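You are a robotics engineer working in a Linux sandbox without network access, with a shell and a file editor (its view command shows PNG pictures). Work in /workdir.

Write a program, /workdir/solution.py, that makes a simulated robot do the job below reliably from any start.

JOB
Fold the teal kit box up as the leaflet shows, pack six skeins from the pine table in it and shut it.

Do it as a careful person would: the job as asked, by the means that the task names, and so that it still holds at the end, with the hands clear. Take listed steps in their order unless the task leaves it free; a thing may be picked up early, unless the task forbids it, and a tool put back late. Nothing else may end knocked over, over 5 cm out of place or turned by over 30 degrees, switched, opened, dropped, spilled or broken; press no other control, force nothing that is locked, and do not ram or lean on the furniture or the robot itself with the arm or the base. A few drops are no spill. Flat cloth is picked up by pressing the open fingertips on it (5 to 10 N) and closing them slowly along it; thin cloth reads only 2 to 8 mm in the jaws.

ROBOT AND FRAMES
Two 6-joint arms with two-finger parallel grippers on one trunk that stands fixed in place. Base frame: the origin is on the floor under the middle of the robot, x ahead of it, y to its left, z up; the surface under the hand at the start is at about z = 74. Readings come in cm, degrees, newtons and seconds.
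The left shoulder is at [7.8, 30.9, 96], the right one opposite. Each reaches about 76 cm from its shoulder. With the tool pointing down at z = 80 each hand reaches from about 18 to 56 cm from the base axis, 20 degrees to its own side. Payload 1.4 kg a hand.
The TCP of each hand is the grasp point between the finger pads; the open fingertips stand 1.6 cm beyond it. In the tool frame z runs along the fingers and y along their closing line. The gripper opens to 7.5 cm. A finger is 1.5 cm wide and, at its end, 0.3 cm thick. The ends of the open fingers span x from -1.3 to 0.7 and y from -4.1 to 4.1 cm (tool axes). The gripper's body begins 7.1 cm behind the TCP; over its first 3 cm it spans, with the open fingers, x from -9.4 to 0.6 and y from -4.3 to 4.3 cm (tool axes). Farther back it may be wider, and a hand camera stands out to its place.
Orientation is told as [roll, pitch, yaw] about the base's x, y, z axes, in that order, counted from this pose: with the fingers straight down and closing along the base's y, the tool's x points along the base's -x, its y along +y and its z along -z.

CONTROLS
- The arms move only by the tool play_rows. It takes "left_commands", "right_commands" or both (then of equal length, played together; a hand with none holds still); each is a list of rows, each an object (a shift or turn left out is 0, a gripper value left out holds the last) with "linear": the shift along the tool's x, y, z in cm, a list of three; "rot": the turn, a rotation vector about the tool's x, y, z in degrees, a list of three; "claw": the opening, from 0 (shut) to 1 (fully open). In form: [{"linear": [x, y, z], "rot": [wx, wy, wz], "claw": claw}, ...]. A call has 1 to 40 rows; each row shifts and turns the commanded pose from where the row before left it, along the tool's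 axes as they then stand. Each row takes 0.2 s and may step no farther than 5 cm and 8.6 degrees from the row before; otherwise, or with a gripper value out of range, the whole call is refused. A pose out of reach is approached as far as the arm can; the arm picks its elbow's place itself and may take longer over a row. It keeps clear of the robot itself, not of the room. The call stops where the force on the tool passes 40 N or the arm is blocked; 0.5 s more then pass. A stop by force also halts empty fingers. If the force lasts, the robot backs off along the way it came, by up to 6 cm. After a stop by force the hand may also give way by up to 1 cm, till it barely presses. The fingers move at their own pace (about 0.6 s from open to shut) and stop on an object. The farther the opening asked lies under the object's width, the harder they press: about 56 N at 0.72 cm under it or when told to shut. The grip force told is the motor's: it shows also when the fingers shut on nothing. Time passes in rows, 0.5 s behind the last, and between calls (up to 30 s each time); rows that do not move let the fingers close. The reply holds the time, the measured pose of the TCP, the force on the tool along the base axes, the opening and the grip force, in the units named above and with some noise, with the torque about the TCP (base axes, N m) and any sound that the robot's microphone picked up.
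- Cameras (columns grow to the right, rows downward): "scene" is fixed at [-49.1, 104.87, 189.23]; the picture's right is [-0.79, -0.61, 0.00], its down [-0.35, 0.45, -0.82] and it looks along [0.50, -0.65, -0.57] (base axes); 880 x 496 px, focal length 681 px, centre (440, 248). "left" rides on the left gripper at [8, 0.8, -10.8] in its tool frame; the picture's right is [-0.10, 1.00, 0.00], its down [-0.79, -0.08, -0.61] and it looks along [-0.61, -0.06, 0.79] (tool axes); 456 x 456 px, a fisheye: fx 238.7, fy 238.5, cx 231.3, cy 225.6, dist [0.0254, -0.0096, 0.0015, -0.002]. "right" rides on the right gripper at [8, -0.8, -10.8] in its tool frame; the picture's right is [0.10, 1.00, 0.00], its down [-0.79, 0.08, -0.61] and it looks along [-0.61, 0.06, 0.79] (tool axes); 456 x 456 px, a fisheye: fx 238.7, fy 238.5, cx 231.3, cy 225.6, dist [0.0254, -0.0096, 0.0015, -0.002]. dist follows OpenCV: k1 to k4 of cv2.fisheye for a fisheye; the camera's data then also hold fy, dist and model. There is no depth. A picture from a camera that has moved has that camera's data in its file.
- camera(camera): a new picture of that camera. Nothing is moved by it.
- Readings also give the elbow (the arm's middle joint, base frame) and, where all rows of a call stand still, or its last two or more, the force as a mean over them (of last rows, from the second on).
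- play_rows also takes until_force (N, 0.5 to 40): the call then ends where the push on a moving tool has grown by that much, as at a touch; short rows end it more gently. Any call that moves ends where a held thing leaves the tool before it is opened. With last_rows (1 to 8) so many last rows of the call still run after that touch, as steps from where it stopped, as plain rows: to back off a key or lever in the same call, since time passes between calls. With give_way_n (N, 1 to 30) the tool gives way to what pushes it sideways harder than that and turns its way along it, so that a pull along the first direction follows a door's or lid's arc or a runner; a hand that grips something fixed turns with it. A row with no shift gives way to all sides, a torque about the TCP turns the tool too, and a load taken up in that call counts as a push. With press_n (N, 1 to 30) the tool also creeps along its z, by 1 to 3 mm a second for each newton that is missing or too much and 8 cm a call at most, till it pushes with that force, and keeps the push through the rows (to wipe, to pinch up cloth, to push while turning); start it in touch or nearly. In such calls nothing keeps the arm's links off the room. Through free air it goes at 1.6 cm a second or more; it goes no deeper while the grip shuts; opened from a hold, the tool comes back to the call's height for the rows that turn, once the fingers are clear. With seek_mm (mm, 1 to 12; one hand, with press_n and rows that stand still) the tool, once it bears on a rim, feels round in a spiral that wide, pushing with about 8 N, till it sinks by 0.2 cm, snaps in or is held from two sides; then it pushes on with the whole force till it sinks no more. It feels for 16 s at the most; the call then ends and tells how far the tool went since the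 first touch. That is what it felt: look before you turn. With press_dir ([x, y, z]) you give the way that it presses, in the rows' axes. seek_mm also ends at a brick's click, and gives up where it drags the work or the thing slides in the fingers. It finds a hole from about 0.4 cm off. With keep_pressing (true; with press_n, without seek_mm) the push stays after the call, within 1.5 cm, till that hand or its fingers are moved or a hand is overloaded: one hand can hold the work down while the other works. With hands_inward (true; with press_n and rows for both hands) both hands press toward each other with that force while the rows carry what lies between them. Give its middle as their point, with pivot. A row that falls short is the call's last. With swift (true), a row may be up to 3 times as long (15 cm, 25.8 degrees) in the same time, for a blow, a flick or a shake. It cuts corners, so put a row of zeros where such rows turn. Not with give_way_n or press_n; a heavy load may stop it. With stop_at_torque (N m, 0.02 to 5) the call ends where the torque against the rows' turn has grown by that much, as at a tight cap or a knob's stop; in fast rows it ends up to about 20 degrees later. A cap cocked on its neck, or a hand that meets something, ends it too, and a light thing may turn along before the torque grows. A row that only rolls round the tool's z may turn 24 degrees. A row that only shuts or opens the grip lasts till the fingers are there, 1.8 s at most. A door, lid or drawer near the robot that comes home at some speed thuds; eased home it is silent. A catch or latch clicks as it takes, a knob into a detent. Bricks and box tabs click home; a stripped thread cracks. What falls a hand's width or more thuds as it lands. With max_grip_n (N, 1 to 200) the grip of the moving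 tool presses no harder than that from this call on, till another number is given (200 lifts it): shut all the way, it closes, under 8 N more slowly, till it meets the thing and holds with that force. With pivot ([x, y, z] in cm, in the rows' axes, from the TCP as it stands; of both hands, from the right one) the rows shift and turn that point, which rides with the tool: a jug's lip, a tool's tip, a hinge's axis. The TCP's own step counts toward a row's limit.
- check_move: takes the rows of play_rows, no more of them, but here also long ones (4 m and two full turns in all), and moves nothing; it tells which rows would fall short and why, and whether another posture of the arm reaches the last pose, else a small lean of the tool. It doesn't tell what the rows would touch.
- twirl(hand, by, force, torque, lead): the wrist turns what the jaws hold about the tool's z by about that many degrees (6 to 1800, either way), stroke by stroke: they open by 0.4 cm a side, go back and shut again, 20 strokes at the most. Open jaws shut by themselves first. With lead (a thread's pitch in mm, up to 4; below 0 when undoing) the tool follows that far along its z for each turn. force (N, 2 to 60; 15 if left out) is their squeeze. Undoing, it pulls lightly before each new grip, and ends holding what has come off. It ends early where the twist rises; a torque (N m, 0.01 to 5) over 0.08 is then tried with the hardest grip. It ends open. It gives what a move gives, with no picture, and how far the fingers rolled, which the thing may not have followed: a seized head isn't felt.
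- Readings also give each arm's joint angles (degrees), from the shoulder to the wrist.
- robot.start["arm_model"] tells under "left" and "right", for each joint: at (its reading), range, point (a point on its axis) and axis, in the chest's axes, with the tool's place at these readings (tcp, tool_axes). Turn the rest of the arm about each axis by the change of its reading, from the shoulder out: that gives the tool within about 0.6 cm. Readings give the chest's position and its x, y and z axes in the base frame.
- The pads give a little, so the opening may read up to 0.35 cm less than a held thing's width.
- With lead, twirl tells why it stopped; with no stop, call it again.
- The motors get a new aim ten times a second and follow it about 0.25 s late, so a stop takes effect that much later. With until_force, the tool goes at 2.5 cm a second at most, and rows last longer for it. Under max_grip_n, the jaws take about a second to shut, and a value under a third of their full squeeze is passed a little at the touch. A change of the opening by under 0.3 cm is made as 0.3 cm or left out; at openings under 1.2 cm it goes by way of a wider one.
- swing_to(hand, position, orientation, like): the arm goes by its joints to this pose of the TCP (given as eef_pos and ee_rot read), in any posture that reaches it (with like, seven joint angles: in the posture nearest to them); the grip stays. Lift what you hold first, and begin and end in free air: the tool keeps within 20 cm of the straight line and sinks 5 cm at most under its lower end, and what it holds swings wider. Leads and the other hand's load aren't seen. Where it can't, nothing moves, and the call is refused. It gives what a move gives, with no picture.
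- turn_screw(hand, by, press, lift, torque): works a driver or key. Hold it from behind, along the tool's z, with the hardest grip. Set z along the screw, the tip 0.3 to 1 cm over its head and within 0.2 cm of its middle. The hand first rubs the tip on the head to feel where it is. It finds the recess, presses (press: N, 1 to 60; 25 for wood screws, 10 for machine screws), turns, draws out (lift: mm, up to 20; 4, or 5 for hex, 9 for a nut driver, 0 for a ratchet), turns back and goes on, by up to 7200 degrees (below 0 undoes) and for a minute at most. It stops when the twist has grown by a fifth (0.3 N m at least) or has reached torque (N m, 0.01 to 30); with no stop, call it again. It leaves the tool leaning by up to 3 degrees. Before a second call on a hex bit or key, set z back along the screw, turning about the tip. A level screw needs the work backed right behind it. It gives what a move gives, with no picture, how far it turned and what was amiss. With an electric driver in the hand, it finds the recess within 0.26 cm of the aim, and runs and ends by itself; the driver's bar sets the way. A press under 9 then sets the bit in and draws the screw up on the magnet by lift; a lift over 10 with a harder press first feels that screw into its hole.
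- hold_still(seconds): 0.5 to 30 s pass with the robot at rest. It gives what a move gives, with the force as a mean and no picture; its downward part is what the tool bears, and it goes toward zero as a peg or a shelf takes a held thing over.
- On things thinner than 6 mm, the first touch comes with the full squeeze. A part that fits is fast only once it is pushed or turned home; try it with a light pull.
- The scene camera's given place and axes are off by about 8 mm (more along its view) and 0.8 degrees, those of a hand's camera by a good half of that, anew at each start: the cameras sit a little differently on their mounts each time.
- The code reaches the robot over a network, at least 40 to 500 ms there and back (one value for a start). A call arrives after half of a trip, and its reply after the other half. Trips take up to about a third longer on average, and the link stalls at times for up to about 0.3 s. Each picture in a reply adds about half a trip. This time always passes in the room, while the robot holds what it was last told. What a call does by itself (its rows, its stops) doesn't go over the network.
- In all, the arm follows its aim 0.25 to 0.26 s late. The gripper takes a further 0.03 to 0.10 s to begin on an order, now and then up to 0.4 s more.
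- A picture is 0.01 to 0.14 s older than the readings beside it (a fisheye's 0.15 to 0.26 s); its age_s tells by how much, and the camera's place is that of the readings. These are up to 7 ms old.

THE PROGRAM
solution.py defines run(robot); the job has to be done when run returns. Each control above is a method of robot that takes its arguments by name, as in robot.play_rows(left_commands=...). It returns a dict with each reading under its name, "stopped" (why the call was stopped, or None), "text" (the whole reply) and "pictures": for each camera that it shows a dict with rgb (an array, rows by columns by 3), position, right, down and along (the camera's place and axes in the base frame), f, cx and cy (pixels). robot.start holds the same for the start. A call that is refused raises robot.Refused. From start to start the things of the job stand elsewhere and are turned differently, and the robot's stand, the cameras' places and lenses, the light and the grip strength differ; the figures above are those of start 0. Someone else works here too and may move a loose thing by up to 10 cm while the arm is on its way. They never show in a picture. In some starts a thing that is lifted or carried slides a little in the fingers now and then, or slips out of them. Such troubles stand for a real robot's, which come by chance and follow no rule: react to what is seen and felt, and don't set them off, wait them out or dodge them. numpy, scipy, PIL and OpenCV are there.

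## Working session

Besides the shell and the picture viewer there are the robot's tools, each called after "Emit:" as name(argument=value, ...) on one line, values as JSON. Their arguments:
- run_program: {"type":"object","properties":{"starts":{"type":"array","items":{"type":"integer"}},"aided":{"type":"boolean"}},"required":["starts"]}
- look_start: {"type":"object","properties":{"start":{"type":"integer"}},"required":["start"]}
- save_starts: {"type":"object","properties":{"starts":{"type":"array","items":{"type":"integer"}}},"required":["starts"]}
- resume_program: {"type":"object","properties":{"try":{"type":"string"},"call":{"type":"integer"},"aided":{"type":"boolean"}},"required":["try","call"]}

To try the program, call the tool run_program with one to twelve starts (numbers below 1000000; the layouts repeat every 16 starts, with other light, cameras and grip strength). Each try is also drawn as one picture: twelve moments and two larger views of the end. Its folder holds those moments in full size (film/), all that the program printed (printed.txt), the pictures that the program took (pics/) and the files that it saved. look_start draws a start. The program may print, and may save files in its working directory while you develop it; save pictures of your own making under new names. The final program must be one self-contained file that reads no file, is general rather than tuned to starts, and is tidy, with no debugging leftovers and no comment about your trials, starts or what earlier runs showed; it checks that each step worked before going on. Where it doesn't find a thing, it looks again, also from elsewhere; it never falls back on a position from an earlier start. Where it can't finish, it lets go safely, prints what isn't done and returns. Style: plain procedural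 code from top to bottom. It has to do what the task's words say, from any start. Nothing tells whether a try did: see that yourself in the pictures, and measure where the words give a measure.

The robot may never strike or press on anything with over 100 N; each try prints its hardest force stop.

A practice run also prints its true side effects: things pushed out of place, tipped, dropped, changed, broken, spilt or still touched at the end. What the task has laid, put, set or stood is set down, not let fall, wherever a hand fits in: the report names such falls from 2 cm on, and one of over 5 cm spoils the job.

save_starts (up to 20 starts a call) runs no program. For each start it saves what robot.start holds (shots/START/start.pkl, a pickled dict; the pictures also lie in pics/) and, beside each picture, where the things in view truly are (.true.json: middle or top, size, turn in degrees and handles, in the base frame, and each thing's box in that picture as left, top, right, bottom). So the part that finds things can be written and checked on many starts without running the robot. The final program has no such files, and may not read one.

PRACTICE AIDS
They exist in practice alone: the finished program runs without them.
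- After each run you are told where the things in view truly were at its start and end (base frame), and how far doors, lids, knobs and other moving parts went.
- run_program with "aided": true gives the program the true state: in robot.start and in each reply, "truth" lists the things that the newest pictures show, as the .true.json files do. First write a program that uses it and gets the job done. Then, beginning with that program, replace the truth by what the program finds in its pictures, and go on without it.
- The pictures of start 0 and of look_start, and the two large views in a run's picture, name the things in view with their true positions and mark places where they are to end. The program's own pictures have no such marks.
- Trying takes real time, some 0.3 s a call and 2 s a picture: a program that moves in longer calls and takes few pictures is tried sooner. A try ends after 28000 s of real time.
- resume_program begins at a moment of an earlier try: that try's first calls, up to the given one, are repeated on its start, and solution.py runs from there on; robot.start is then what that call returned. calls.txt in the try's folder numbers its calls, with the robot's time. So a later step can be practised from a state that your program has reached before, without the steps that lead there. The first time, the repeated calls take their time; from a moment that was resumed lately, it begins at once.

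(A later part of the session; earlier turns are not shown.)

```bash
cd /workdir; cat dev/f5.py dev/f6.py dev/e11.py dev/e12.py
```

```text
MIR = np.diag([1., -1., 1.])
def on(s, name, angles, p, way, face=1, gap=0., off=0., finger=0, push=(0, 0, 0)):
    """Left-hand waypoint (mirrored for s=-1): tip at blank point p of a panel, fingers pointing along `way` in its plane."""
    F = panel_frames(angles)[name]
    z = np.array([cosd(way), sind(way), 0]); y = np.array([0, 0, face])
    R = F[:3, :3] @ np.array([np.cross(y, z), y, z]).T
    q = apply(F, [p[0], p[1], CARD / 2 + off])
    M = MIR if s < 0 else np.eye(3)
    return at(M @ q, R=M @ R @ M, gap=gap, finger=finger * s, push=M @ np.array(push, float))

def reach(s, ws):
    h = HAND[s]; arm = S['arm'][h]; q = None; out = []
    for w in ws:
        q, e = ik(arm, w['T'] @ frame(p=-TIP), q)
        lim = np.minimum(q - arm['range'][:, 0], arm['range'][:, 1] - q)
        X = spheres(h, q, w['gap']); Y = X[X[:, 4] > 0]
        plat = (np.linalg.norm(np.maximum(np.abs(X[:, :3] - [0, 0, 87.5]) - [15, 38, 2.5], 0), axis=1) - X[:, 3]).min()
        print('  q', q.round(), 'err %.1f lim %.0f j%d tab %.1f plat %.1f' % (e, lim.min(), lim.argmin() + 1, (Y[:, 2] - Y[:, 3] - TABLE).min(), plat))
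        out.append((q, w['gap']))
    return out
def apart(s, A, B):
    print('  apart', [('%.1f' % v[0], v[1]) for v in [clearance({HAND[s]: a[0], HAND[-s]: b[0]}, {HAND[s]: a[1], HAND[-s]: b[1]})['hands'] for a in A for b in B]])

def grab_front(s, y=7, lean=30, to=None):
    w = lambda z, gap, f=0: mat(s, [-6.5, y, z], -90, lean, 0, gap, 0, (0, 0, -f))
    go(s, [w(10, 4), w(2.7, 4)]); go(s, w(2.7, 1.2), speed=5); grip(s, 0, 25)
    if to: S['box'] = frame(Rz(to[2]), [to[0], to[1], 74]); go(s, w(2.7, 0, 0), speed=5)
    go(s, w(2.7, 0, 4)); say('grab', [HAND[s]])
    S['hold' + HAND[s]] = [w(2.7, 0), w(2.7, 4), w(2.7, 4), w(11, 4)]

def back_ear(s, top=150):
    H = [HAND[s]]; n = 'bear' + 'RL'[s > 0]
    def w(a, gap=0., z=2.5):
        d = np.array([cosd(a), -sind(a), 0])
        return mat(s, np.array([6.55, 9.75, z]) + 3.2 * d, 0, 0, -a, gap)
    a0 = -21
    go(s, [w(a0, 5, 9), w(a0, 5)]); say('down', H)
    go(s, w(a0, .6), speed=5); grip(s, 0); say('pinch', H)
    go(s, [w(a) for a in np.linspace(a0, top, 12)], speed=8); wait(6); say('top', H)
    go(s, [w(a) for a in np.linspace(top, top * .58, 5)], speed=8)
    go(s, [w(top * .58, 3), w(top * .58, 3, 9)], speed=10); say('free', H)

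def tip_back(s, to, top=62, t0=-38):
    H = [HAND[s]]
    w = lambda z, gap: mat(s, [2.5 - (z - 2.2) * sind(-t0), 9.75, 2.2 + (z - 2.2) * cosd(t0)], 0, 0, 0, gap, tilt=t0)
    go(s, [w(9, 4), w(2.2, 4)]); go(s, w(2.2, .6), speed=5); grip(s, 0); say('pinch', H)
    B0 = S['box']; B1 = frame(Rz(to[2]), [to[0], to[1], 74]); ws = []
    for b in np.linspace(0, top, 9):
        S['box'] = blend(B0, B1, min(1, b / 40))
        ws.append(turned(w(2.2, 0), [0, 1, 0], b, [6.9, 0, 0], [0, 0, -min(b / 3, 5)]))
    go(s, ws, speed=8); say('top', H); wait(5); say('top', H); shot(HAND[-s]); shot('scene')
    go(s, [turned(w(2.2, 0), [0, 1, 0], b, [6.9, 0, 0]) for b in np.linspace(top, 33, 4)], speed=8); say('33', H)
    return w

def tip_back(s, to, top=62, t0=-38):
    H = [HAND[s]]
    w = lambda z, gap: mat(s, [2.5 - (z - 2.2) * sind(-t0), 9.75, 2.2 + (z - 2.2) * cosd(t0)], 0, 0, 0, gap, tilt=t0)
    go(s, [mat(s, [2, 9.75, 10], gap=4, tilt=t0), w(5.5, 4), w(2.2, 4)]); go(s, w(2.2, .6), speed=5); grip(s, 0); say('pinch', H)
    B0 = S['box']; B1 = frame(Rz(to[2]), [to[0], to[1], 74]); ws = []
    for b in np.linspace(0, top, 9):
        S['box'] = blend(B0, B1, min(1, b / 40))
        ws.append(turned(w(2.2, 0), [0, 1, 0], b, [6.9, 0, 0], [0, 0, -min(b / 3, 5)]))
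    go(s, ws, speed=8); say('top', H); wait(5); say('top', H); shot(HAND[-s]); shot('scene')
    ws = []
    for b in np.linspace(top, 0, 9):
        S['box'] = blend(B0, B1, min(1, b / 40))
        ws.append(turned(w(2.2, 0), [0, 1, 0], b, [6.9, 0, 0]))
    go(s, ws, speed=8); say('down', H)
    grip(s, 4); go(s, [w(5.5, 4), mat(s, [2, 9.75, 10], gap=4, tilt=t0)]); say('free', H); shot(HAND[-s])

def raise_lid(s, a0=34):
    H = [HAND[s]]
    t = lambda x, z, f=(0, 0), gap=7.5: mat(s, [x, 11.8, z], -90, 45, 0, gap, 1, [f[0], 0, f[1]])
    e = lambda a, n, u, gap=7.5: t(6.9 + 16.2 * cosd(a), 16.2 * sind(a) - 2.2, (-n, u), gap)
    x = 6.9 + 16.4 * cosd(a0) + 1.3
    go(s, [t(x, 16), t(x, 16.2 * sind(a0) - 2.2)]); shot(H[0], 'behind')
    go(s, [e(a0, 0, 0), e(a0 + 2, 2, 1.5)], speed=5); say('edge', H)
    for a, n, u in [v for v in ((35, 2, 2), (45, 2, 1.5), (60, 2, 1), (75, 2, 0), (92, 2, 0)) if v[0] > a0 + 8]:
        go(s, [e(a - 7, n, u), e(a, n, u)], speed=8); say(a, H)
    wait(5); say('up', H); shot(H[0], 'up')

def twist_wing(s, top=115):
    H = [HAND[s]]
    w = lambda b, a, gap=0.: on(s, 'wingL', dict(back=b, wingL=a), (20.7, 12.2), -130, -1, gap)
    go(s, w(90, 0, .8), speed=5); grip(s, 0); say('pinch', H)
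    go(s, [w(np.interp(a, [0, 50, 90, 120], [90, 75, 75, 85]), a) for a in np.linspace(0, top, 9)], speed=8); wait(5); say('top', H); shot('scene')
    go(s, [w(np.interp(a, [0, 50, 90, 120], [65, 65, 75, 85]), a) for a in np.linspace(top, top * .58, 4)], speed=8); say('rest', H)

def let_wing(s, top=105, b=55):
    H = [HAND[s]]; a = top * .58
    w = lambda b, gap=0., p=(20.7, 12.2): on(s, 'wingL', dict(back=b, wingL=a), p, -130, -1, gap)
    go(s, w(b), speed=8); go(s, [w(b, 2.5), w(b, 2.5, (23.5, 16))], speed=8); say('free', H)

def nip_wing(s, b0, gap=1.5):
    H = [HAND[s]]
    def w(b, y, d, g):
        q = on(s, 'lid', dict(back=b), (20.3, y), -130, -1, g, d, -1)
        if b < 72:
            R = on(s, 'lid', dict(back=72), (20.3, y), -130, -1)['T'][:3, :3]
            p = apply(q['T'], [0, q['y'], 0]); q['T'] = frame(R, p) @ frame(p=[0, -q['y'], 0])
        return q
    go(s, [w(b0, 17, 4, 5), w(b0, 13.5, 2.2, 5)]); shot(H[0], 'before')
    go(s, w(b0, 9.3, 2.2, 5), speed=5); say('90', H)
    go(s, w(b0 + 5, 8.3, 2.2, 3.2), speed=5); say('', H)
    go(s, w(70, 7.5, 2.2, 2.6), speed=5); say('', H)
    go(s, w(70, 5.2, 2.2, 2.4), speed=5); say('', H)
    go(s, w(70, 5.2, gap - .13, gap), speed=3); wait(5); say('nip', H); shot(H[0], 'nip')
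    go(s, w(60, 5.2, 4.6, 6), speed=5); say('open', H)
    go(s, w(55, 14, 4.6, 7), speed=8); say('free', H); shot(H[0], 'after')

def nip_wing(s, b0=44, last=1.5):
    H = [HAND[s]]
    def w(edge, z, dl, gap, lean=0):
        """edge: (x, y) of the far finger's straight edge."""
        c = np.array(edge) + .7 * np.array([sind(dl), cosd(dl)])
        return mat(s, [c[0], c[1], z], 0, lean, 90 - dl, gap, -1)
    def k(th, dl, a=1.1, X=7.0):
        L = np.array([-3.8 * cosd(th), 3.8 * sind(th)]) + a * np.array([cosd(dl), sind(dl)])
        gap = (L[1] + .25) / cosd(dl)
        return w([X, 9.3 - L[0] - gap * sind(dl)], 13.8, dl, gap)
    x, z = 6.9 + 21.3 * cosd(b0) + 1.5, 21.3 * sind(b0)
    go(s, [w([x - 8, 8], z + 6, 50, 7.5, 15), w([x, 7], z + 2, 50, 7.5, 15), w([x + .7, 7], z - 2.2, 50, 7.5, 15)]); shot(H[0], 'behind')
    go(s, [w([17, 7], 14.5, 50, 7.5, 8), w([12, 7], 14.5, 50, 7.5), w([7, 7], 13.8, 50, 7.5)], speed=10); say('up', H); shot(H[0], 'up')
    for th, dl in ((62, 50), (80, 48), (100, 42), (120, 32), (140, 22), (152, 14)):
        go(s, k(th, dl), speed=5); say(th, H)
    go(s, w([7, 4.7], 13.8, 10, last), speed=3); wait(5); say('nip', H); shot(H[0], 'nip')
    go(s, [k(140, 22), k(120, 32), k(100, 42), w([7, 7], 13.8, 50, 7.5)], speed=8); say('open', H)
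    go(s, [w([12, 7], 14.5, 50, 7.5), w([17, 7], 15.5, 50, 7.5, 8), w([x - 2, 7], z + 3, 50, 7.5, 15), w([x - 8, 8], z + 7, 50, 7.5, 15)], speed=10); say('free', H); shot(H[0], 'after')

def twist_flap(s, top=130, b0=44, way=-165, y=5.5):
    H = [HAND[s]]
    w = lambda b, a, gap=0., x=26., off=0., finger=0: on(s, 'flap', dict(back=b, flap=a), (x, y), way, -1, gap, off, finger)
    t = lambda x, z, lean: turned(mat(s, [x, y, z], -90, 180 + way, 0, 5, 1), [0, 1, 0], -lean, [x, 0, z])
    x, z = 6.9 + 21.3 * cosd(b0) + 1.5, 21.3 * sind(b0)
    go(s, [t(x - 6, z + 6, 10), t(x, z + 2, 10), t(x + .5, z - 2.2, 10)]); shot(H[0], 'behind')
    go(s, [t(17, 16, 5), t(12, 18, 0), t(7.2, 19.1, 0)], speed=10); say('up', H)
    go(s, w(90, 0, .8), speed=5); grip(s, 0); say('pinch', H)
    b = lambda a: np.interp(a, [0, 40, top], [90, 65, 38])
    go(s, [w(b(a), a) for a in np.linspace(0, top, 10)], speed=8); wait(5); say('top', H); shot('scene')
    go(s, [w(44, a) for a in np.linspace(top, top * .58, 5)], speed=8); say('rest', H)
    go(s, [w(44, top * .58, 3), w(44, top * .58, 3, 32)], speed=8); say('free', H); shot(H[0])

def near(angles, tag=''):
    if not S.get('dry'): return
    from scipy.spatial import cKDTree
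    tree = cKDTree(apply(S['box'], panel_points(dict(dict(sideL=90, sideR=90, front=90, rim=90, inner=90, fearL=90, fearR=90, bearL=90, bearR=90), **angles))))
    for h in HANDS:
        X = spheres(h, S['q'][h], S['aim'][h]['gap']); X = X[X[:, 4] > 0]
        d = tree.query(X[:, :3])[0] - X[:, 3]
        print('near', tag, h, round(d.min(), 1), PART[int(X[d.argmin(), 4])])

def nip_wing(s, b0=44, last=1.6):
    H = [HAND[s]]
    def w(edge, z, dl, gap, lean=0, f=0):
        c = np.array(edge) + .7 * np.array([sind(dl), cosd(dl)])
        return mat(s, [c[0], c[1], z], 0, lean, 90 - dl, gap, -1, [0, -f, 0])
    def k(u, d, dl, f=0):
        gap = (d + .25) / cosd(dl)
        return w([7, 9.3 - u - gap * sind(dl)], 13.8, dl, gap, 0, f)
    x, z = 6.9 + 21.3 * cosd(b0) + 1.5, 21.3 * sind(b0)
    go(s, [w([x - 8, 8], z + 6, 55, 7.5, 15), w([x, 7], z + 2, 55, 7.5, 15), w([x + .7, 7], z - 2.2, 55, 7.5, 15)])
    go(s, [w([17, 7], 14.5, 55, 7.5, 8), w([12, 7], 14.5, 55, 7.5), w([7, 7.4], 13.8, 58, 7.5)], speed=10); say('up', H)
    go(s, k(-2.6, 2.4, 58), speed=5); say('beside', H); shot(H[0], 'beside')
    for u, d, dl, f in ((0, 2.4, 50, 1), (2, 2.4, 40, 2), (4, 2.4, 28, 2), (4.8, 2.3, 18, 2)):
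        go(s, k(u, d, dl, f), speed=5); say(u, H)
    go(s, k(4.8, last - .25, 8, 1), speed=3); wait(5); say('nip', H); shot(H[0], 'nip')
    go(s, k(4, 4.5, 12), speed=8); say('open', H)
    go(s, [k(1.5, 5.5, 35), w([7, 7], 13.8, 50, 7.5)], speed=8); say('open', H)
    go(s, [w([12, 7], 14.5, 50, 7.5), w([17, 7], 15.5, 50, 7.5, 8), w([x - 2, 7], z + 3, 50, 7.5, 15), w([x - 8, 8], z + 7, 50, 7.5, 15)], speed=10); say('free', H)

def nip_flap(s, b0=44, y=4.5, last=.6):
    H = [HAND[s]]
    def k(D, lean, u, gap, f=0):
        """Far fingertip on the lid's back, u below the flap's crease; fingers leaning back by lean."""
        b = min(D - 5, 88); F = panel_frames(dict(back=b, lid=D - b))['lid']
        p = apply(F, [24.4 - u, y, 0])
        return turned(mat(s, p, -90, 25, 0, gap, 1), [0, 1, 0], lean, p, f * np.array([-cosd(D), 0, -sind(D)]))
    t = lambda x, z, lean: turned(mat(s, [x, y, z], -90, 25, 0, 7.5, 1), [0, 1, 0], -lean, [x, 0, z])
    x, z = 6.9 + 17.5 * cosd(b0) + 1.5, 17.5 * sind(b0)
    go(s, [t(x - 4, z + 9, 5), t(x, z + 5, 5), t(x + .3, z - 1.8, 5)]); shot(H[0], 'behind')
    go(s, [k(b0 + 6, -5, 2.2, 7.5), k(70, 0, 1.8, 7.5), k(90, 10, 1.4, 7.5), k(104, 24, 1.1, 7.5)], speed=10); say('up', H); near(dict(back=88, lid=20, flap=80, wingL=93, wingR=93)); shot(H[0], 'up')
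    go(s, k(104, 24, 1.1, 3.5), speed=5); say('over', H); shot(H[0], 'over')
    for a in ((102, 17, 2, 3.1, 1), (97, 8, 3, 2.8, 2), (92, 4, 4, 2.7, 2), (90, 3, 5, 2.6, 2)):
        go(s, k(*a), speed=5); say(a, H)
    go(s, k(90, 0, 5, last, 1), speed=3); wait(5); say('nip', H); shot(H[0], 'nip')
    go(s, k(90, 0, 4, 7.5), speed=8); say('open', H)
    go(s, [k(70, 0, 2.5, 7.5), k(b0 + 6, -5, 2.2, 7.5), t(x + 1, z, 5), t(x, z + 9, 5)], speed=10); say('free', H); shot(H[0], 'after')

def corner(s, D, phi, u, r, y=1., side=20, f=None, gap=None, lam=None):
    b = min(D - 5, 88); F = panel_frames(dict(back=b, lid=D - b, flap=phi))
    p1 = apply(F['lid'], [24.4 - u, y, -.15]); p2 = apply(F['flap'], [24.4 + r, y, -.05])
    d = p1 - p2
    lam = np.degrees(np.arctan2(d[2], d[0])) if lam is None else lam
    f = max(0, .146 * np.radians(phi - 57) / r * 100) if f is None else f
    push = f * F['flap'][:3, 2] + (1 + f * max(0, -cosd(phi))) * F['lid'][:3, 2]
    return turned(mat(s, p1, -90, side, 0, np.linalg.norm(d) if gap is None else gap, 1), [0, 1, 0], -lam, p1, push)

def tuck(s, b0=44, y=3.):
    H = [HAND[s]]
    t = lambda x, z, lean: turned(mat(s, [x, y, z], -90, 25, 0, 7.5, 1), [0, 1, 0], -lean, [x, 0, z])
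    x, z = 6.9 + 17.5 * cosd(b0) + 1.5, 17.5 * sind(b0)
    go(s, [t(x - 3, z + 9, 10), t(x, z + 5, 5), t(x + .3, z - 1.8, 5)])
    k = lambda D, lam, u, gap: corner(s, D, 57, u, 2.4, y, 25, 0, gap, lam)
    go(s, [k(b0 + 6, 5, 2.2, 7.5), k(70, 0, 1.8, 7.5), k(90, -10, 1.4, 7.5)], speed=10)
    S['box'] = frame(p=[36, 0, 74])
    move(**{HAND[s]: k(115, -22, .9, 7.5), HAND[-s]: mat(-s, [-6.5, 7.8, 2.7], -90, 36, 0, 0, 0, (0, 0, -2))}, speed=5); rebox(); go(s, k(115, -22, .9, 7.5)); say('up', H)
    go(s, k(115, -22, .9, 3.1), speed=5); say('over', H); shot(H[0], 'over')
    go(s, corner(s, 115, 85, 2.0, 2.4, y, 25), speed=4); say('85', H)
    go(s, corner(s, 115, 98, 2.8, 2.4, y, 25), speed=4); say('98', H); mark('bent')
    w = lambda d, gap: mat(-s, [-6.5, 7.8 + d * sind(36), 2.7 + d * cosd(36)], -90, 36, 0, gap)
    go(-s, [w(0, 0), w(0, 1.8), w(0, 1.8), w(5, 1.8), mat(-s, [-4, 17, 8], -90, 45, 0, 1.8)], speed=8); say('let go', H)
    v = lambda x, y_, z, f=0: mat(-s, [x, y_ + 1.5, z], -90, 58, 0, 0, 0, (-f, 0, 0)) if 0 else turned(mat(-s, [x, y_ + 1.5, z], -90, 58, 0, 0, 0, (-f, 0, 0)), [0, 0, 1], 14 * s, [x, -s * (y_ + 1.5), z])
    go(-s, [v(10, 12, 8), v(10, 1, 3)], speed=12); go(-s, v(7.3, 0, 2.8, 1), speed=4); say('behind'); shot(HAND[-s]); mark('behind')

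def tuck2(s, y=3.):
    H = [HAND[s]]
    v = lambda x, y_, z, f=0: turned(mat(-s, [x, y_ + 1.5, z], -90, 58, 0, 0, 0, (-f, 0, 0)), [0, 0, 1], 14 * s, [x, -s * (y_ + 1.5), z])
    for D, phi, u, r, f, g in ((130, 105, 3.2, 3., 4, 3), (145, 112, 4, 3.3, 6, 5), (145, 112, 4, 3.3, 8, 6), (152, 112, 4.3, 3.3, 8, 6), (158, 112, 4.5, 3.2, 8, 6), (164, 112, 4.5, 2.6, 8, 6), (170, 105, 4.5, 1.8, 6, 5)):
        w = corner(s, D, phi, u, r, y, 25, f); w['push'] = S['box'][:3, :3] @ (f * np.array([-cosd(D), 0, -sind(D)]) + np.array([-sind(D), 0, cosd(D)]))
        move(**{HAND[s]: w, HAND[-s]: v(7.3, 0, 2.8, g)}, speed=5); say(D); log('   near', apply(inv(S['box']) @ true_pose(HAND[s]), TIP - [0, s * S['r'][HAND[s] + '_opening'] / 2, 0]))
    shot('scene'); shot(H[0])
    move(**{HAND[s]: corner(s, 171, 90, 4, 1.3, y, 25, 0, 7.5, 0), HAND[-s]: v(7.3, 0, 2.8, 1)}, speed=5); say('open')
    p = lambda z, f: mat(s, [-3.5, y, z], -90, 25, 0, 7.5, 1, (0, 0, -f))
    go(s, [p(6, 2), p(5, 6)], speed=4); say('home'); wait(6); say('home')
    go(s, [p(5, 0), p(6, 0)], speed=3); say('up'); go(s, p(14, 0)); say('up')
    go(-s, [v(10, 1, 3), v(10, 12, 9)]); say('free'); wait(10); say('10 s'); shot(H[0]); shot(HAND[-s]); wait(30); say('40 s')

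def run(robot):
    begin(robot)
    tuck2(-1); mark('closed')

POSES = [([-1, 6, 20], -90, 6, 0), ([-5, 2, 16], -90, 10, 0), ([0, 12, 16], -90, 8, 90), ([0, 3, 14], -90, 38, 90), ([-4, 4, 16], 0, 0, -135),
         ([-4, 4, 15], 0, 0, -40), ([8, 4, 14], 0, 15, 20), ([9, 2, 16], -90, 15, -30), ([5, -3, 18], -90, 40, 0), ([5, 2, 20], -30, 20, -25),
         ([-8, -3, 12], 0, 10, -90), ([2, 0, 10], -125, 25, 98), ([0, -4, 10], -90, 45, 0), ([-1, 6, 20], -90, 6, 0)]
def run(robot):
    begin(robot)
    S['off'] = {h: np.zeros(6) for h in HANDS}; resync()
    S['box'] = frame(p=[39, 0, 74]); S['tbox0'] = S.get('tbox')
    home = lambda s: mat(s, [-9, 28, 21], -90, 0, 60, 7.5)
    move(home(1), home(-1), speed=25)
    for s in (1, -1):
        for p, head, lean, spin in POSES:
            go(s, mat(s, p, head, lean, spin, 7.5), speed=25); shot(HAND[s])
            if not S.get('dry'): S['shots'][-1].update(slack=S['slack'][HAND[s]].copy(), q=S['q'][HAND[s]].copy())
        go(s, home(s), speed=25)
    shot('scene')
```

```bash
cd /workdir; cat dev/calfit.py dev/coll.py dev/dry.py dev/last.sh dev/view.py; cat runs/053_start7/log.txt; cat runs/040_start7/log.txt
```

```text
exec(open('base.py').read())
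from scipy.optimize import least_squares
out=pickle.load(open('../tmp/cal.pkl','rb')); arms=pickle.load(open('../runs/003_start7/shots.pkl','rb'))['arm']
def grav(arm,q):
    T,p,a=fk(arm,q,True)
    ms=[(1.4,(p[1]+p[2])/2,1),(1.0,(p[2]+p[3])/2,2),(.45,p[4],3),(.4,p[5],4),(.6,apply(T,[-4.4,0,-10]),5)]
    return np.array([sum(np.cross(c-p[j],[0,0,-9.81*m])@a[j]/100 for m,c,k in ms if k>=j) for j in range(6)])
for h in HANDS:
    D=[o for o in out if o[0]==h]
    G=np.array([grav(arms[h],o[1]) for o in D]); 
    print(h); 
    for o,g in zip(D,G):
        print((ik(arms[h],o[3],o[1])[0]-ik(arms[h],o[2],o[1])[0]).round(2),g.round(2),(o[4]-o[1]).round(1))
    for mode in range(4):
        def res(x):
            r=[]
            for o,g in zip(D,G):
                dq=x[:6]+(x[12:18]*g if mode&1 else 0)+(x[18:24]*np.tanh((o[4]-o[1])/.2) if mode&2 else 0)
                T=o[2]@inv(fk(arms[h],o[1]))@fk(arms[h],o[1]+dq)@frame(from_rotvec(x[6:9]),x[9:12])
                E=inv(T)@o[3]; r.append(np.r_[E[:3,3],rotvec(E[:3,:3])*.25])
            return np.r_[np.concatenate(r),x[:6]*.03,x[6:9]*.2,x[9:12]*.2,x[12:]*.05]
        o=least_squares(res,np.zeros(24)); r=o.fun[:6*len(D)].reshape(-1,6)
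        print(mode,'rms',r.std(0).round(2),o.x.round(2).reshape(-1,6).tolist())
# dev only: sphere model of the arms, clearance logging and a dry robot
def hand_spheres(gap):
    out = []
    for d in (0.15, 1, 2, 3, 4, 5.2, 6.5, 7.5):
        t = np.interp(d, [0, 2, 4, 5.5, 8], [.3, .7, 1.4, 2.6, 2.7]); w = np.interp(d, [0, 2, 4, 6, 7, 8], [1.4, 3, 5, 8.5, 10, 10])
        for x in np.linspace(.7 - t / 2, .7 - w + t / 2, 5):
            out += [(x, s * (gap / 2 + t / 2), 1.6 - d, t / 2, 0) for s in (1, -1)]
    out += [(x, y, -8.4, 1.3, 1) for x in np.linspace(-8.1, -.7, 5) for y in (-3, -1, 1, 3)]
    out += [(-4.4, 0, z, 3., 1) for z in (-11, -13, -15, -17, -19)]
    out += [(x, 0, -11.5, 1.2, 2) for x in (0, 2, 4, 6)] + [(9, 0, -12.2, 2.9, 2)]
    return np.array(out)
def spheres(h, q, gap):
    T, p, a = fk(S['arm'][h], q, True)
    H = hand_spheres(gap); H[:, :3] = apply(T, H[:, :3])
    w = apply(T, [-4.4, 0, 0]); w = w + T[:3, 2] * ((p[4] - w) @ T[:3, 2])
    c = lambda i: p[i] + a[i] * ((w - p[i]) @ a[i])
    out5 = a[4] * np.sign(a[4] @ (p[4] - w))
    more = [np.r_[w + out5 * d, 3.3, 3] for d in (0, 4, 6.5)] + [np.r_[c(3) + (c(2) - c(3)) * s, 3.8, 4] for s in np.linspace(0, 1, 8)]
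    return np.r_[H, more]
PART = ['finger', 'body', 'cam', 'j5', 'forearm']
def clearance(qs, gaps):
    A, B = [spheres(h, qs[h], gaps[h]) for h in HANDS]
    D = np.linalg.norm(A[:, None, :3] - B[None, :, :3], axis=2) - A[:, None, 3] - B[None, :, 3]
    i, j = np.unravel_index(D.argmin(), D.shape)
    out = {'hands': (D.min(), PART[int(A[i, 4])] + '/' + PART[int(B[j, 4])])}
    for h, X in zip(HANDS, (A, B)):
        X = X[X[:, 4] > 0]; z = X[:, 2] - X[:, 3] - TABLE
        out['table' + h[0]] = (z.min(), PART[int(X[z.argmin(), 4])])
    for h, X in zip(HANDS, (A, B)):
        d = np.linalg.norm(np.maximum(np.abs(X[:, :3] - [PLAT[0] - 15, 0, PLAT[1] - 2.5]) - [15, 38, 2.5], 0), axis=1) - X[:, 3]
        out['plat' + h[0]] = (d.min(), PART[int(X[d.argmin(), 4])])
    return out
PLAT = (15., 90.)
class Dry:
    def __init__(s, start):
        s.start = start; s.r = dict(start); s.arm = {h: arm_of(start, h) for h in HANDS}
        s.T = {h: read_pose(start, h) for h in HANDS}; s.q = {h: joints(start, h) for h in HANDS}
        s.r.update(text='', stopped=None)
    def play_rows(s, **k):
        s.r = dict(s.r)
        for h in HANDS:
            for row in k.get(h + '_commands', []):
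                s.T[h] = s.T[h] @ frame(from_rotvec(row.get('rot', [0, 0, 0])), row.get('linear', [0, 0, 0])); s.r[h + '_opening'] = row['claw'] * 7.5
            s.q[h] = ik(s.arm[h], s.T[h], S['q'][h])[0]
            s.r[h + '_eef_pos'] = s.T[h][:3, 3]; s.r[h + '_ee_rot'] = Rot.from_matrix(s.T[h][:3, :3] @ DOWN).as_euler('xyz', degrees=True)
            s.r[h + '_joint angles'] = np.insert(s.q[h], 2, 0)
        return s.r
    def hold_still(s, **k): return s.r
    def camera(s, camera): return dict(s.r, pictures={camera: None})
def panel_points(angles, skip=('floor',)):
    F = panel_frames(angles); out = []
    for n, (par, _, _, poly) in PANELS.items():
        if n in skip: continue
        poly = np.array(poly, np.float32); lo, hi = poly.min(0), poly.max(0)
        g = np.array([(x, y) for x in np.linspace(lo[0], hi[0], int((hi[0] - lo[0]) / .7) + 2) for y in np.linspace(lo[1], hi[1], int((hi[1] - lo[1]) / .7) + 2)
                      if cv2.pointPolygonTest(poly, (float(x), float(y)), True) > -.05])
        p = apply(F[n], np.c_[g, np.full(len(g), .125)])
        out.append(p[p[:, 2] > .6])
    return np.concatenate(out)
def best_holder(s, track, angles, xr=(-2, 6), yr=(-4, 8), n=1500, seed=0, z=0.):
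    """track: list of (q, gap) of the other hand."""
    from scipy.spatial import cKDTree
    h = HAND[s]; o = HAND[-s]; rng = np.random.default_rng(seed)
    O = np.concatenate([spheres(o, q, g) for q, g in track[::max(1, len(track) // 14)]])
    tree = cKDTree(np.concatenate([apply(S['box'], panel_points(a)) for a in angles]))
    arm = S['arm'][h]
    def score(v):
        w = mat(s, [v[0], v[1], z], v[2], v[3], v[4]); q, e = ik(arm, w['T'] @ frame(p=-TIP), None, 25)
        if e > .1: return -9 - e, None
        X = spheres(h, q, 0)
        hands = (np.linalg.norm(X[:, None, :3] - O[None, :, :3], axis=2) - X[:, None, 3] - O[None, :, 3]).min()
        box = (tree.query(X[:, :3])[0] - X[:, 3]).min()
        Y = X[X[:, 4] > 0]; tab = (Y[:, 2] - Y[:, 3] - TABLE).min()
        lim = np.minimum(q - arm['range'][:, 0], arm['range'][:, 1] - q).min()
        plat = (np.linalg.norm(np.maximum(np.abs(X[:, :3] - [0, 0, 87.5]) - [15, 38, 2.5], 0), axis=1) - X[:, 3]).min()
        return min(hands - 3.5, (box - .5) * 2, tab - 3, (lim - 6) / 3, plat - 4.5) - v[3] * .01, (hands, box, tab, lim, plat)
    lo = np.array([xr[0], yr[0], -180, 0, -180]); hi = np.array([xr[1], yr[1], 180, 38, 180])
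    best = (-99, None, None)
    for i in range(n):
        v = rng.uniform(lo, hi) if i < n // 3 else np.clip(best[1] + rng.normal(size=5) * [1, 1, 15, 4, 15] * rng.choice([.3, 1]), lo, hi)
        sc, info = score(v)
        if sc > best[0]: best = (sc, v, info)
    print('holder', s, np.round(best[1], 1), 'hands/box/table/lim/plat', np.round(best[2], 1))
def record(s, fn):
    track = []; old = globals()['command_for']
    def rec(h, w):
        G = old(h, w)
        if h == HAND[s]: track.append((S['q'][h].copy(), w['gap']))
        return G
    globals()['command_for'] = rec
    fn(); globals()['command_for'] = old
    return track
import sys
exec(open('/workdir/solution.py').read()+open('/workdir/dev/coll.py').read())
st=pickle.load(open('/workdir/shots/7/start.pkl','rb'))
S['dry']=True
if len(sys.argv)>1:
    d=pickle.load(open(sys.argv[1],'rb')); rb=Dry(st); st2=dict(d['r']); st2.pop('arm_model',None)
    rb.start=st2; rb.r=dict(st2,text='',stopped=None); rb.T=dict(d['cmd'])
    run(rb)
else: run(Dry(st))
#!/bin/bash
d=$(ls -d /workdir/runs/* | sort -V | tail -1); echo $d; cat $d/log.txt | sed -E "s/ ?($2)[LR]?=-?[0-9]+//g" | cut -c1-${1:-230}
import sys,pickle,cv2,numpy as np
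def montage(ims,cols,path,labels=None,scale=1):
    h=max(i.shape[0] for i in ims); w=max(i.shape[1] for i in ims)
    rows=(len(ims)+cols-1)//cols
    M=np.zeros((h*rows,w*cols,3),np.uint8)
    for k,i in enumerate(ims):
        i=np.ascontiguousarray(i).copy()
        if labels: cv2.putText(i,str(labels[k]),(3,14),0,.5,(0,0,0),3);cv2.putText(i,str(labels[k]),(3,14),0,.5,(255,255,0),1)
        M[k//cols*h:k//cols*h+i.shape[0],k%cols*w:k%cols*w+i.shape[1]]=i
    if scale!=1: M=cv2.resize(M,None,fx=scale,fy=scale,interpolation=cv2.INTER_CUBIC if scale>1 else cv2.INTER_AREA)
    cv2.imwrite(path,M[...,::-1])
if __name__=='__main__':
    import glob
    d=pickle.load(open(glob.glob(f'/workdir/runs/{int(sys.argv[1]):03d}_*/shots.pkl')[0],'rb'))['shots']
    idx=eval(sys.argv[2]) if len(sys.argv)>2 else range(len(d))
    idx=[i for i in idx if i<len(d)]
    cols=int(sys.argv[3]) if len(sys.argv)>3 else 3
    montage([d[i]['pic']['rgb'] for i in idx],cols,'/workdir/tmp/v.png',[f"{i} {d[i]['cam']} {d[i]['tag']}" for i in idx],float(sys.argv[4]) if len(sys.argv)>4 else 1)
    print(len(d))
resumed /workdir/runs/051_start7/state_behind.pkl
253 130 l 6.22 1.71 2.72 F-1.8 -0.6 -0.3 o0.0 r 0.00 -3.88 11.74 F3.2 0.5 -3.4 o4.3 box 33.4 -0.4 74.1 3.0 0 | back=90 bearL=90 bearR=90 flap=91 inner=99 lid=47 rim=80 sideL=89 wingL=95 wingR=92
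   near [-4.2, -3.93, 11.86]
254 145 l 5.73 1.81 2.63 F-3.4 -0.5 -0.1 o0.0 r -0.96 -4.89 8.71 F3.1 0.1 2.5 o4.6 box 33.3 -0.9 74.1 9.0 0 | back=90 bearL=90 bearR=90 flap=97 front=90 inner=99 lid=67 rim=80 sideR=89 wingR=92
   near [-5.43, -4.96, 7.83]
255 145 l 5.57 1.84 2.65 F-3.9 -1.0 -0.4 o0.0 r -0.89 -5.12 8.67 F4.2 0.2 1.6 o4.6 box 33.2 -1.0 74.1 10.0 0 | back=90 bearL=90 bearR=90 flap=98 front=90 inner=99 lid=68 rim=80 sideR=89 wingR=92
   near [-5.35, -5.18, 7.75]
256 152 l 5.60 1.87 2.64 F-4.0 -1.0 -0.2 o0.0 r -0.92 -5.22 7.80 F3.7 0.3 3.5 o4.6 box 33.1 -1.1 74.1 11.0 0 | back=87 bearL=89 bearR=89 flap=99 front=90 inner=99 lid=77 rim=80 sideR=89 wingR=92
   near [-5.39, -5.3, 6.5]
257 158 l 5.63 1.87 2.64 F-4.1 -1.0 -0.3 o0.0 r -1.02 -5.28 7.05 F4.1 0.7 2.5 o4.6 box 33.1 -1.1 74.1 11.0 0 | back=86 bearL=89 bearR=89 flap=99 front=90 inner=99 lid=82 rim=80 sideR=89 wingR=91
   near [-5.45, -5.38, 5.44]
258 164 l 5.66 1.89 2.64 F-4.2 -1.0 -0.3 o0.0 r -1.12 -5.33 6.47 F4.8 1.3 1.5 o4.6 box 33.2 -1.2 74.1 12.0 0 | back=87 bearL=89 bearR=89 flap=97 front=90 inner=99 lid=85 rim=80 sideR=89 wingR=91
   near [-5.46, -5.43, 4.9]
259 170 l 6.12 1.97 2.62 F-3.7 -1.1 0.1 o0.0 r -0.75 -5.06 6.28 F3.6 2.0 0.0 o4.6 box 33.5 -0.9 74.2 11.0 0 | back=87 bearL=89 bearR=89 flap=97 front=90 inner=99 lid=86 rim=80 sideR=89 wingR=91
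   near [-5.19, -5.11, 4.92]
262 open l 5.97 1.72 2.64 F0.3 0.1 0.7 o0.0 r -1.59 -3.41 6.30 F-0.6 -0.4 0.9 o7.5 box 32.6 -0.4 74.1 5.0 0 | back=87 bearL=89 fearR=90 flap=92 front=90 inner=99 lid=85 rim=80 sideR=89 wingR=90
263 home l 5.95 1.69 2.65 F0.5 0.1 0.8 o0.0 r -3.63 -3.82 4.68 F-0.1 0.3 -4.3 o7.5 box 31.1 -0.8 74.1 3.0 0 | back=88 bearL=90 fearR=90 flap=84 front=90 inner=99 lid=95 rim=80 sideR=90 wingR=90
264 home l 5.96 1.68 2.66 F0.4 0.3 0.9 o0.0 r -3.61 -3.82 4.66 F-0.2 0.2 -4.1 o7.5 box 31.1 -0.8 74.1 3.0 0 | back=88 bearL=89 fearR=90 flap=84 front=90 inner=99 lid=95 rim=80 sideR=90 wingR=90
265 up l 5.95 1.67 2.66 F0.5 0.2 0.9 o0.0 r -3.42 -3.15 6.07 F-0.4 -0.2 1.5 o7.5 box 31.1 -0.8 74.1 3.0 0 | back=88 bearL=89 fearR=90 flap=84 front=90 inner=99 lid=95 rim=80 sideR=90 wingR=90
266 up l 5.95 1.67 2.67 F0.5 0.2 0.9 o0.0 r -3.51 -3.29 14.14 F-0.4 -0.3 1.5 o7.5 box 31.1 -0.8 74.1 3.0 0 | back=88 bearL=89 fearR=90 flap=84 front=90 inner=99 lid=95 rim=80 sideL=90 wingL=94
267 free l 9.52 13.62 8.76 F0.5 -0.4 -0.7 o0.0 r -3.50 -3.30 14.15 F-0.4 -0.3 1.5 o7.5 box 31.1 -0.8 74.1 3.0 0 | back=88 bearL=89 fearR=90 flap=84 front=90 inner=99 lid=95 rim=80 sideR=90 wingL=94 wingR=90
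268 10 s l 9.61 13.64 8.85 F0.4 -0.5 -1.0 o0.0 r -3.47 -3.22 14.26 F-0.1 -0.0 0.7 o7.5 box 31.1 -0.8 74.1 3.0 0 | back=88 bearL=89 fearR=90 flap=84 front=90 inner=99 lid=95 rim=80 sideR=90 wingL=94 wingR=90
271 40 s l 9.74 13.67 9.04 F0.4 -0.8 -1.2 o0.0 r -3.41 -3.10 14.44 F0.2 0.2 -0.4 o7.5 box 31.1 -0.8 74.1 3.0 0 | back=88 bearL=89 flap=84 front=90 inner=99 lid=95 rim=80 sideL=90 sideR=90 wingR=90
MARK closed call 271 time 578.3
resumed /workdir/runs/038_start7/state_shut.pkl
90 lift r -6.08 -5.53 2.75 F-0.7 0.8 1.4 o1.1 box 39.0 2.7 74.6 2.0 3 | back=4 bearL=-21 fearL=90 front=89 inner=102 rim=72 sideL=89 sideR=89
MARK lifted call 90 time 187.9
91 5 r -6.29 -5.52 2.11 F-0.5 0.5 -5.6 o1.1 box 38.9 2.7 74.3 2.0 1 | back=1 bearL=-21 fearL=90 front=90 inner=103 rim=70 sideL=89 sideR=89
92 12 r -6.53 -5.56 1.79 F-0.2 0.2 -10.9 o0.8 box 38.9 2.7 74.1 2.0 0 | bearL=-21 fearL=90 front=90 inner=111 rim=69 sideL=89 sideR=89
93 20 r -6.59 -5.57 1.74 F0.2 0.2 -18.9 o0.8 box 38.9 2.7 74.1 2.0 0 | bearL=-21 fearL=90 front=90 inner=111 rim=70 sideL=89 sideR=89
94 light r -6.60 -5.55 1.69 F0.1 0.1 -18.4 o0.9 box 38.9 2.7 74.1 2.0 0 | bearL=-21 fearL=90 front=90 inner=106 rim=74 sideL=89 sideR=89
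TEXT ['heard: click, click']
96 push r -6.61 -5.57 1.57 F0.3 0.2 -19.7 o0.9 box 38.9 2.7 74.1 2.0 0 | bearL=-21 fearL=90 front=90 inner=100 rim=80 sideL=89 sideR=89
99 open r -6.41 -5.36 1.70 F-0.3 0.0 -0.3 o3.0 box 38.9 2.7 74.1 2.0 0 | bearL=-21 fearL=90 front=90 inner=99 rim=80 sideL=89 sideR=89
100 free r -6.38 -5.43 10.02 F0.1 0.4 -0.8 o3.0 box 38.9 2.7 74.1 2.0 0 | bearL=-21 fearL=90 front=90 inner=99 rim=80 sideL=89 sideR=89
MARK locked call 102 time 200.9
```

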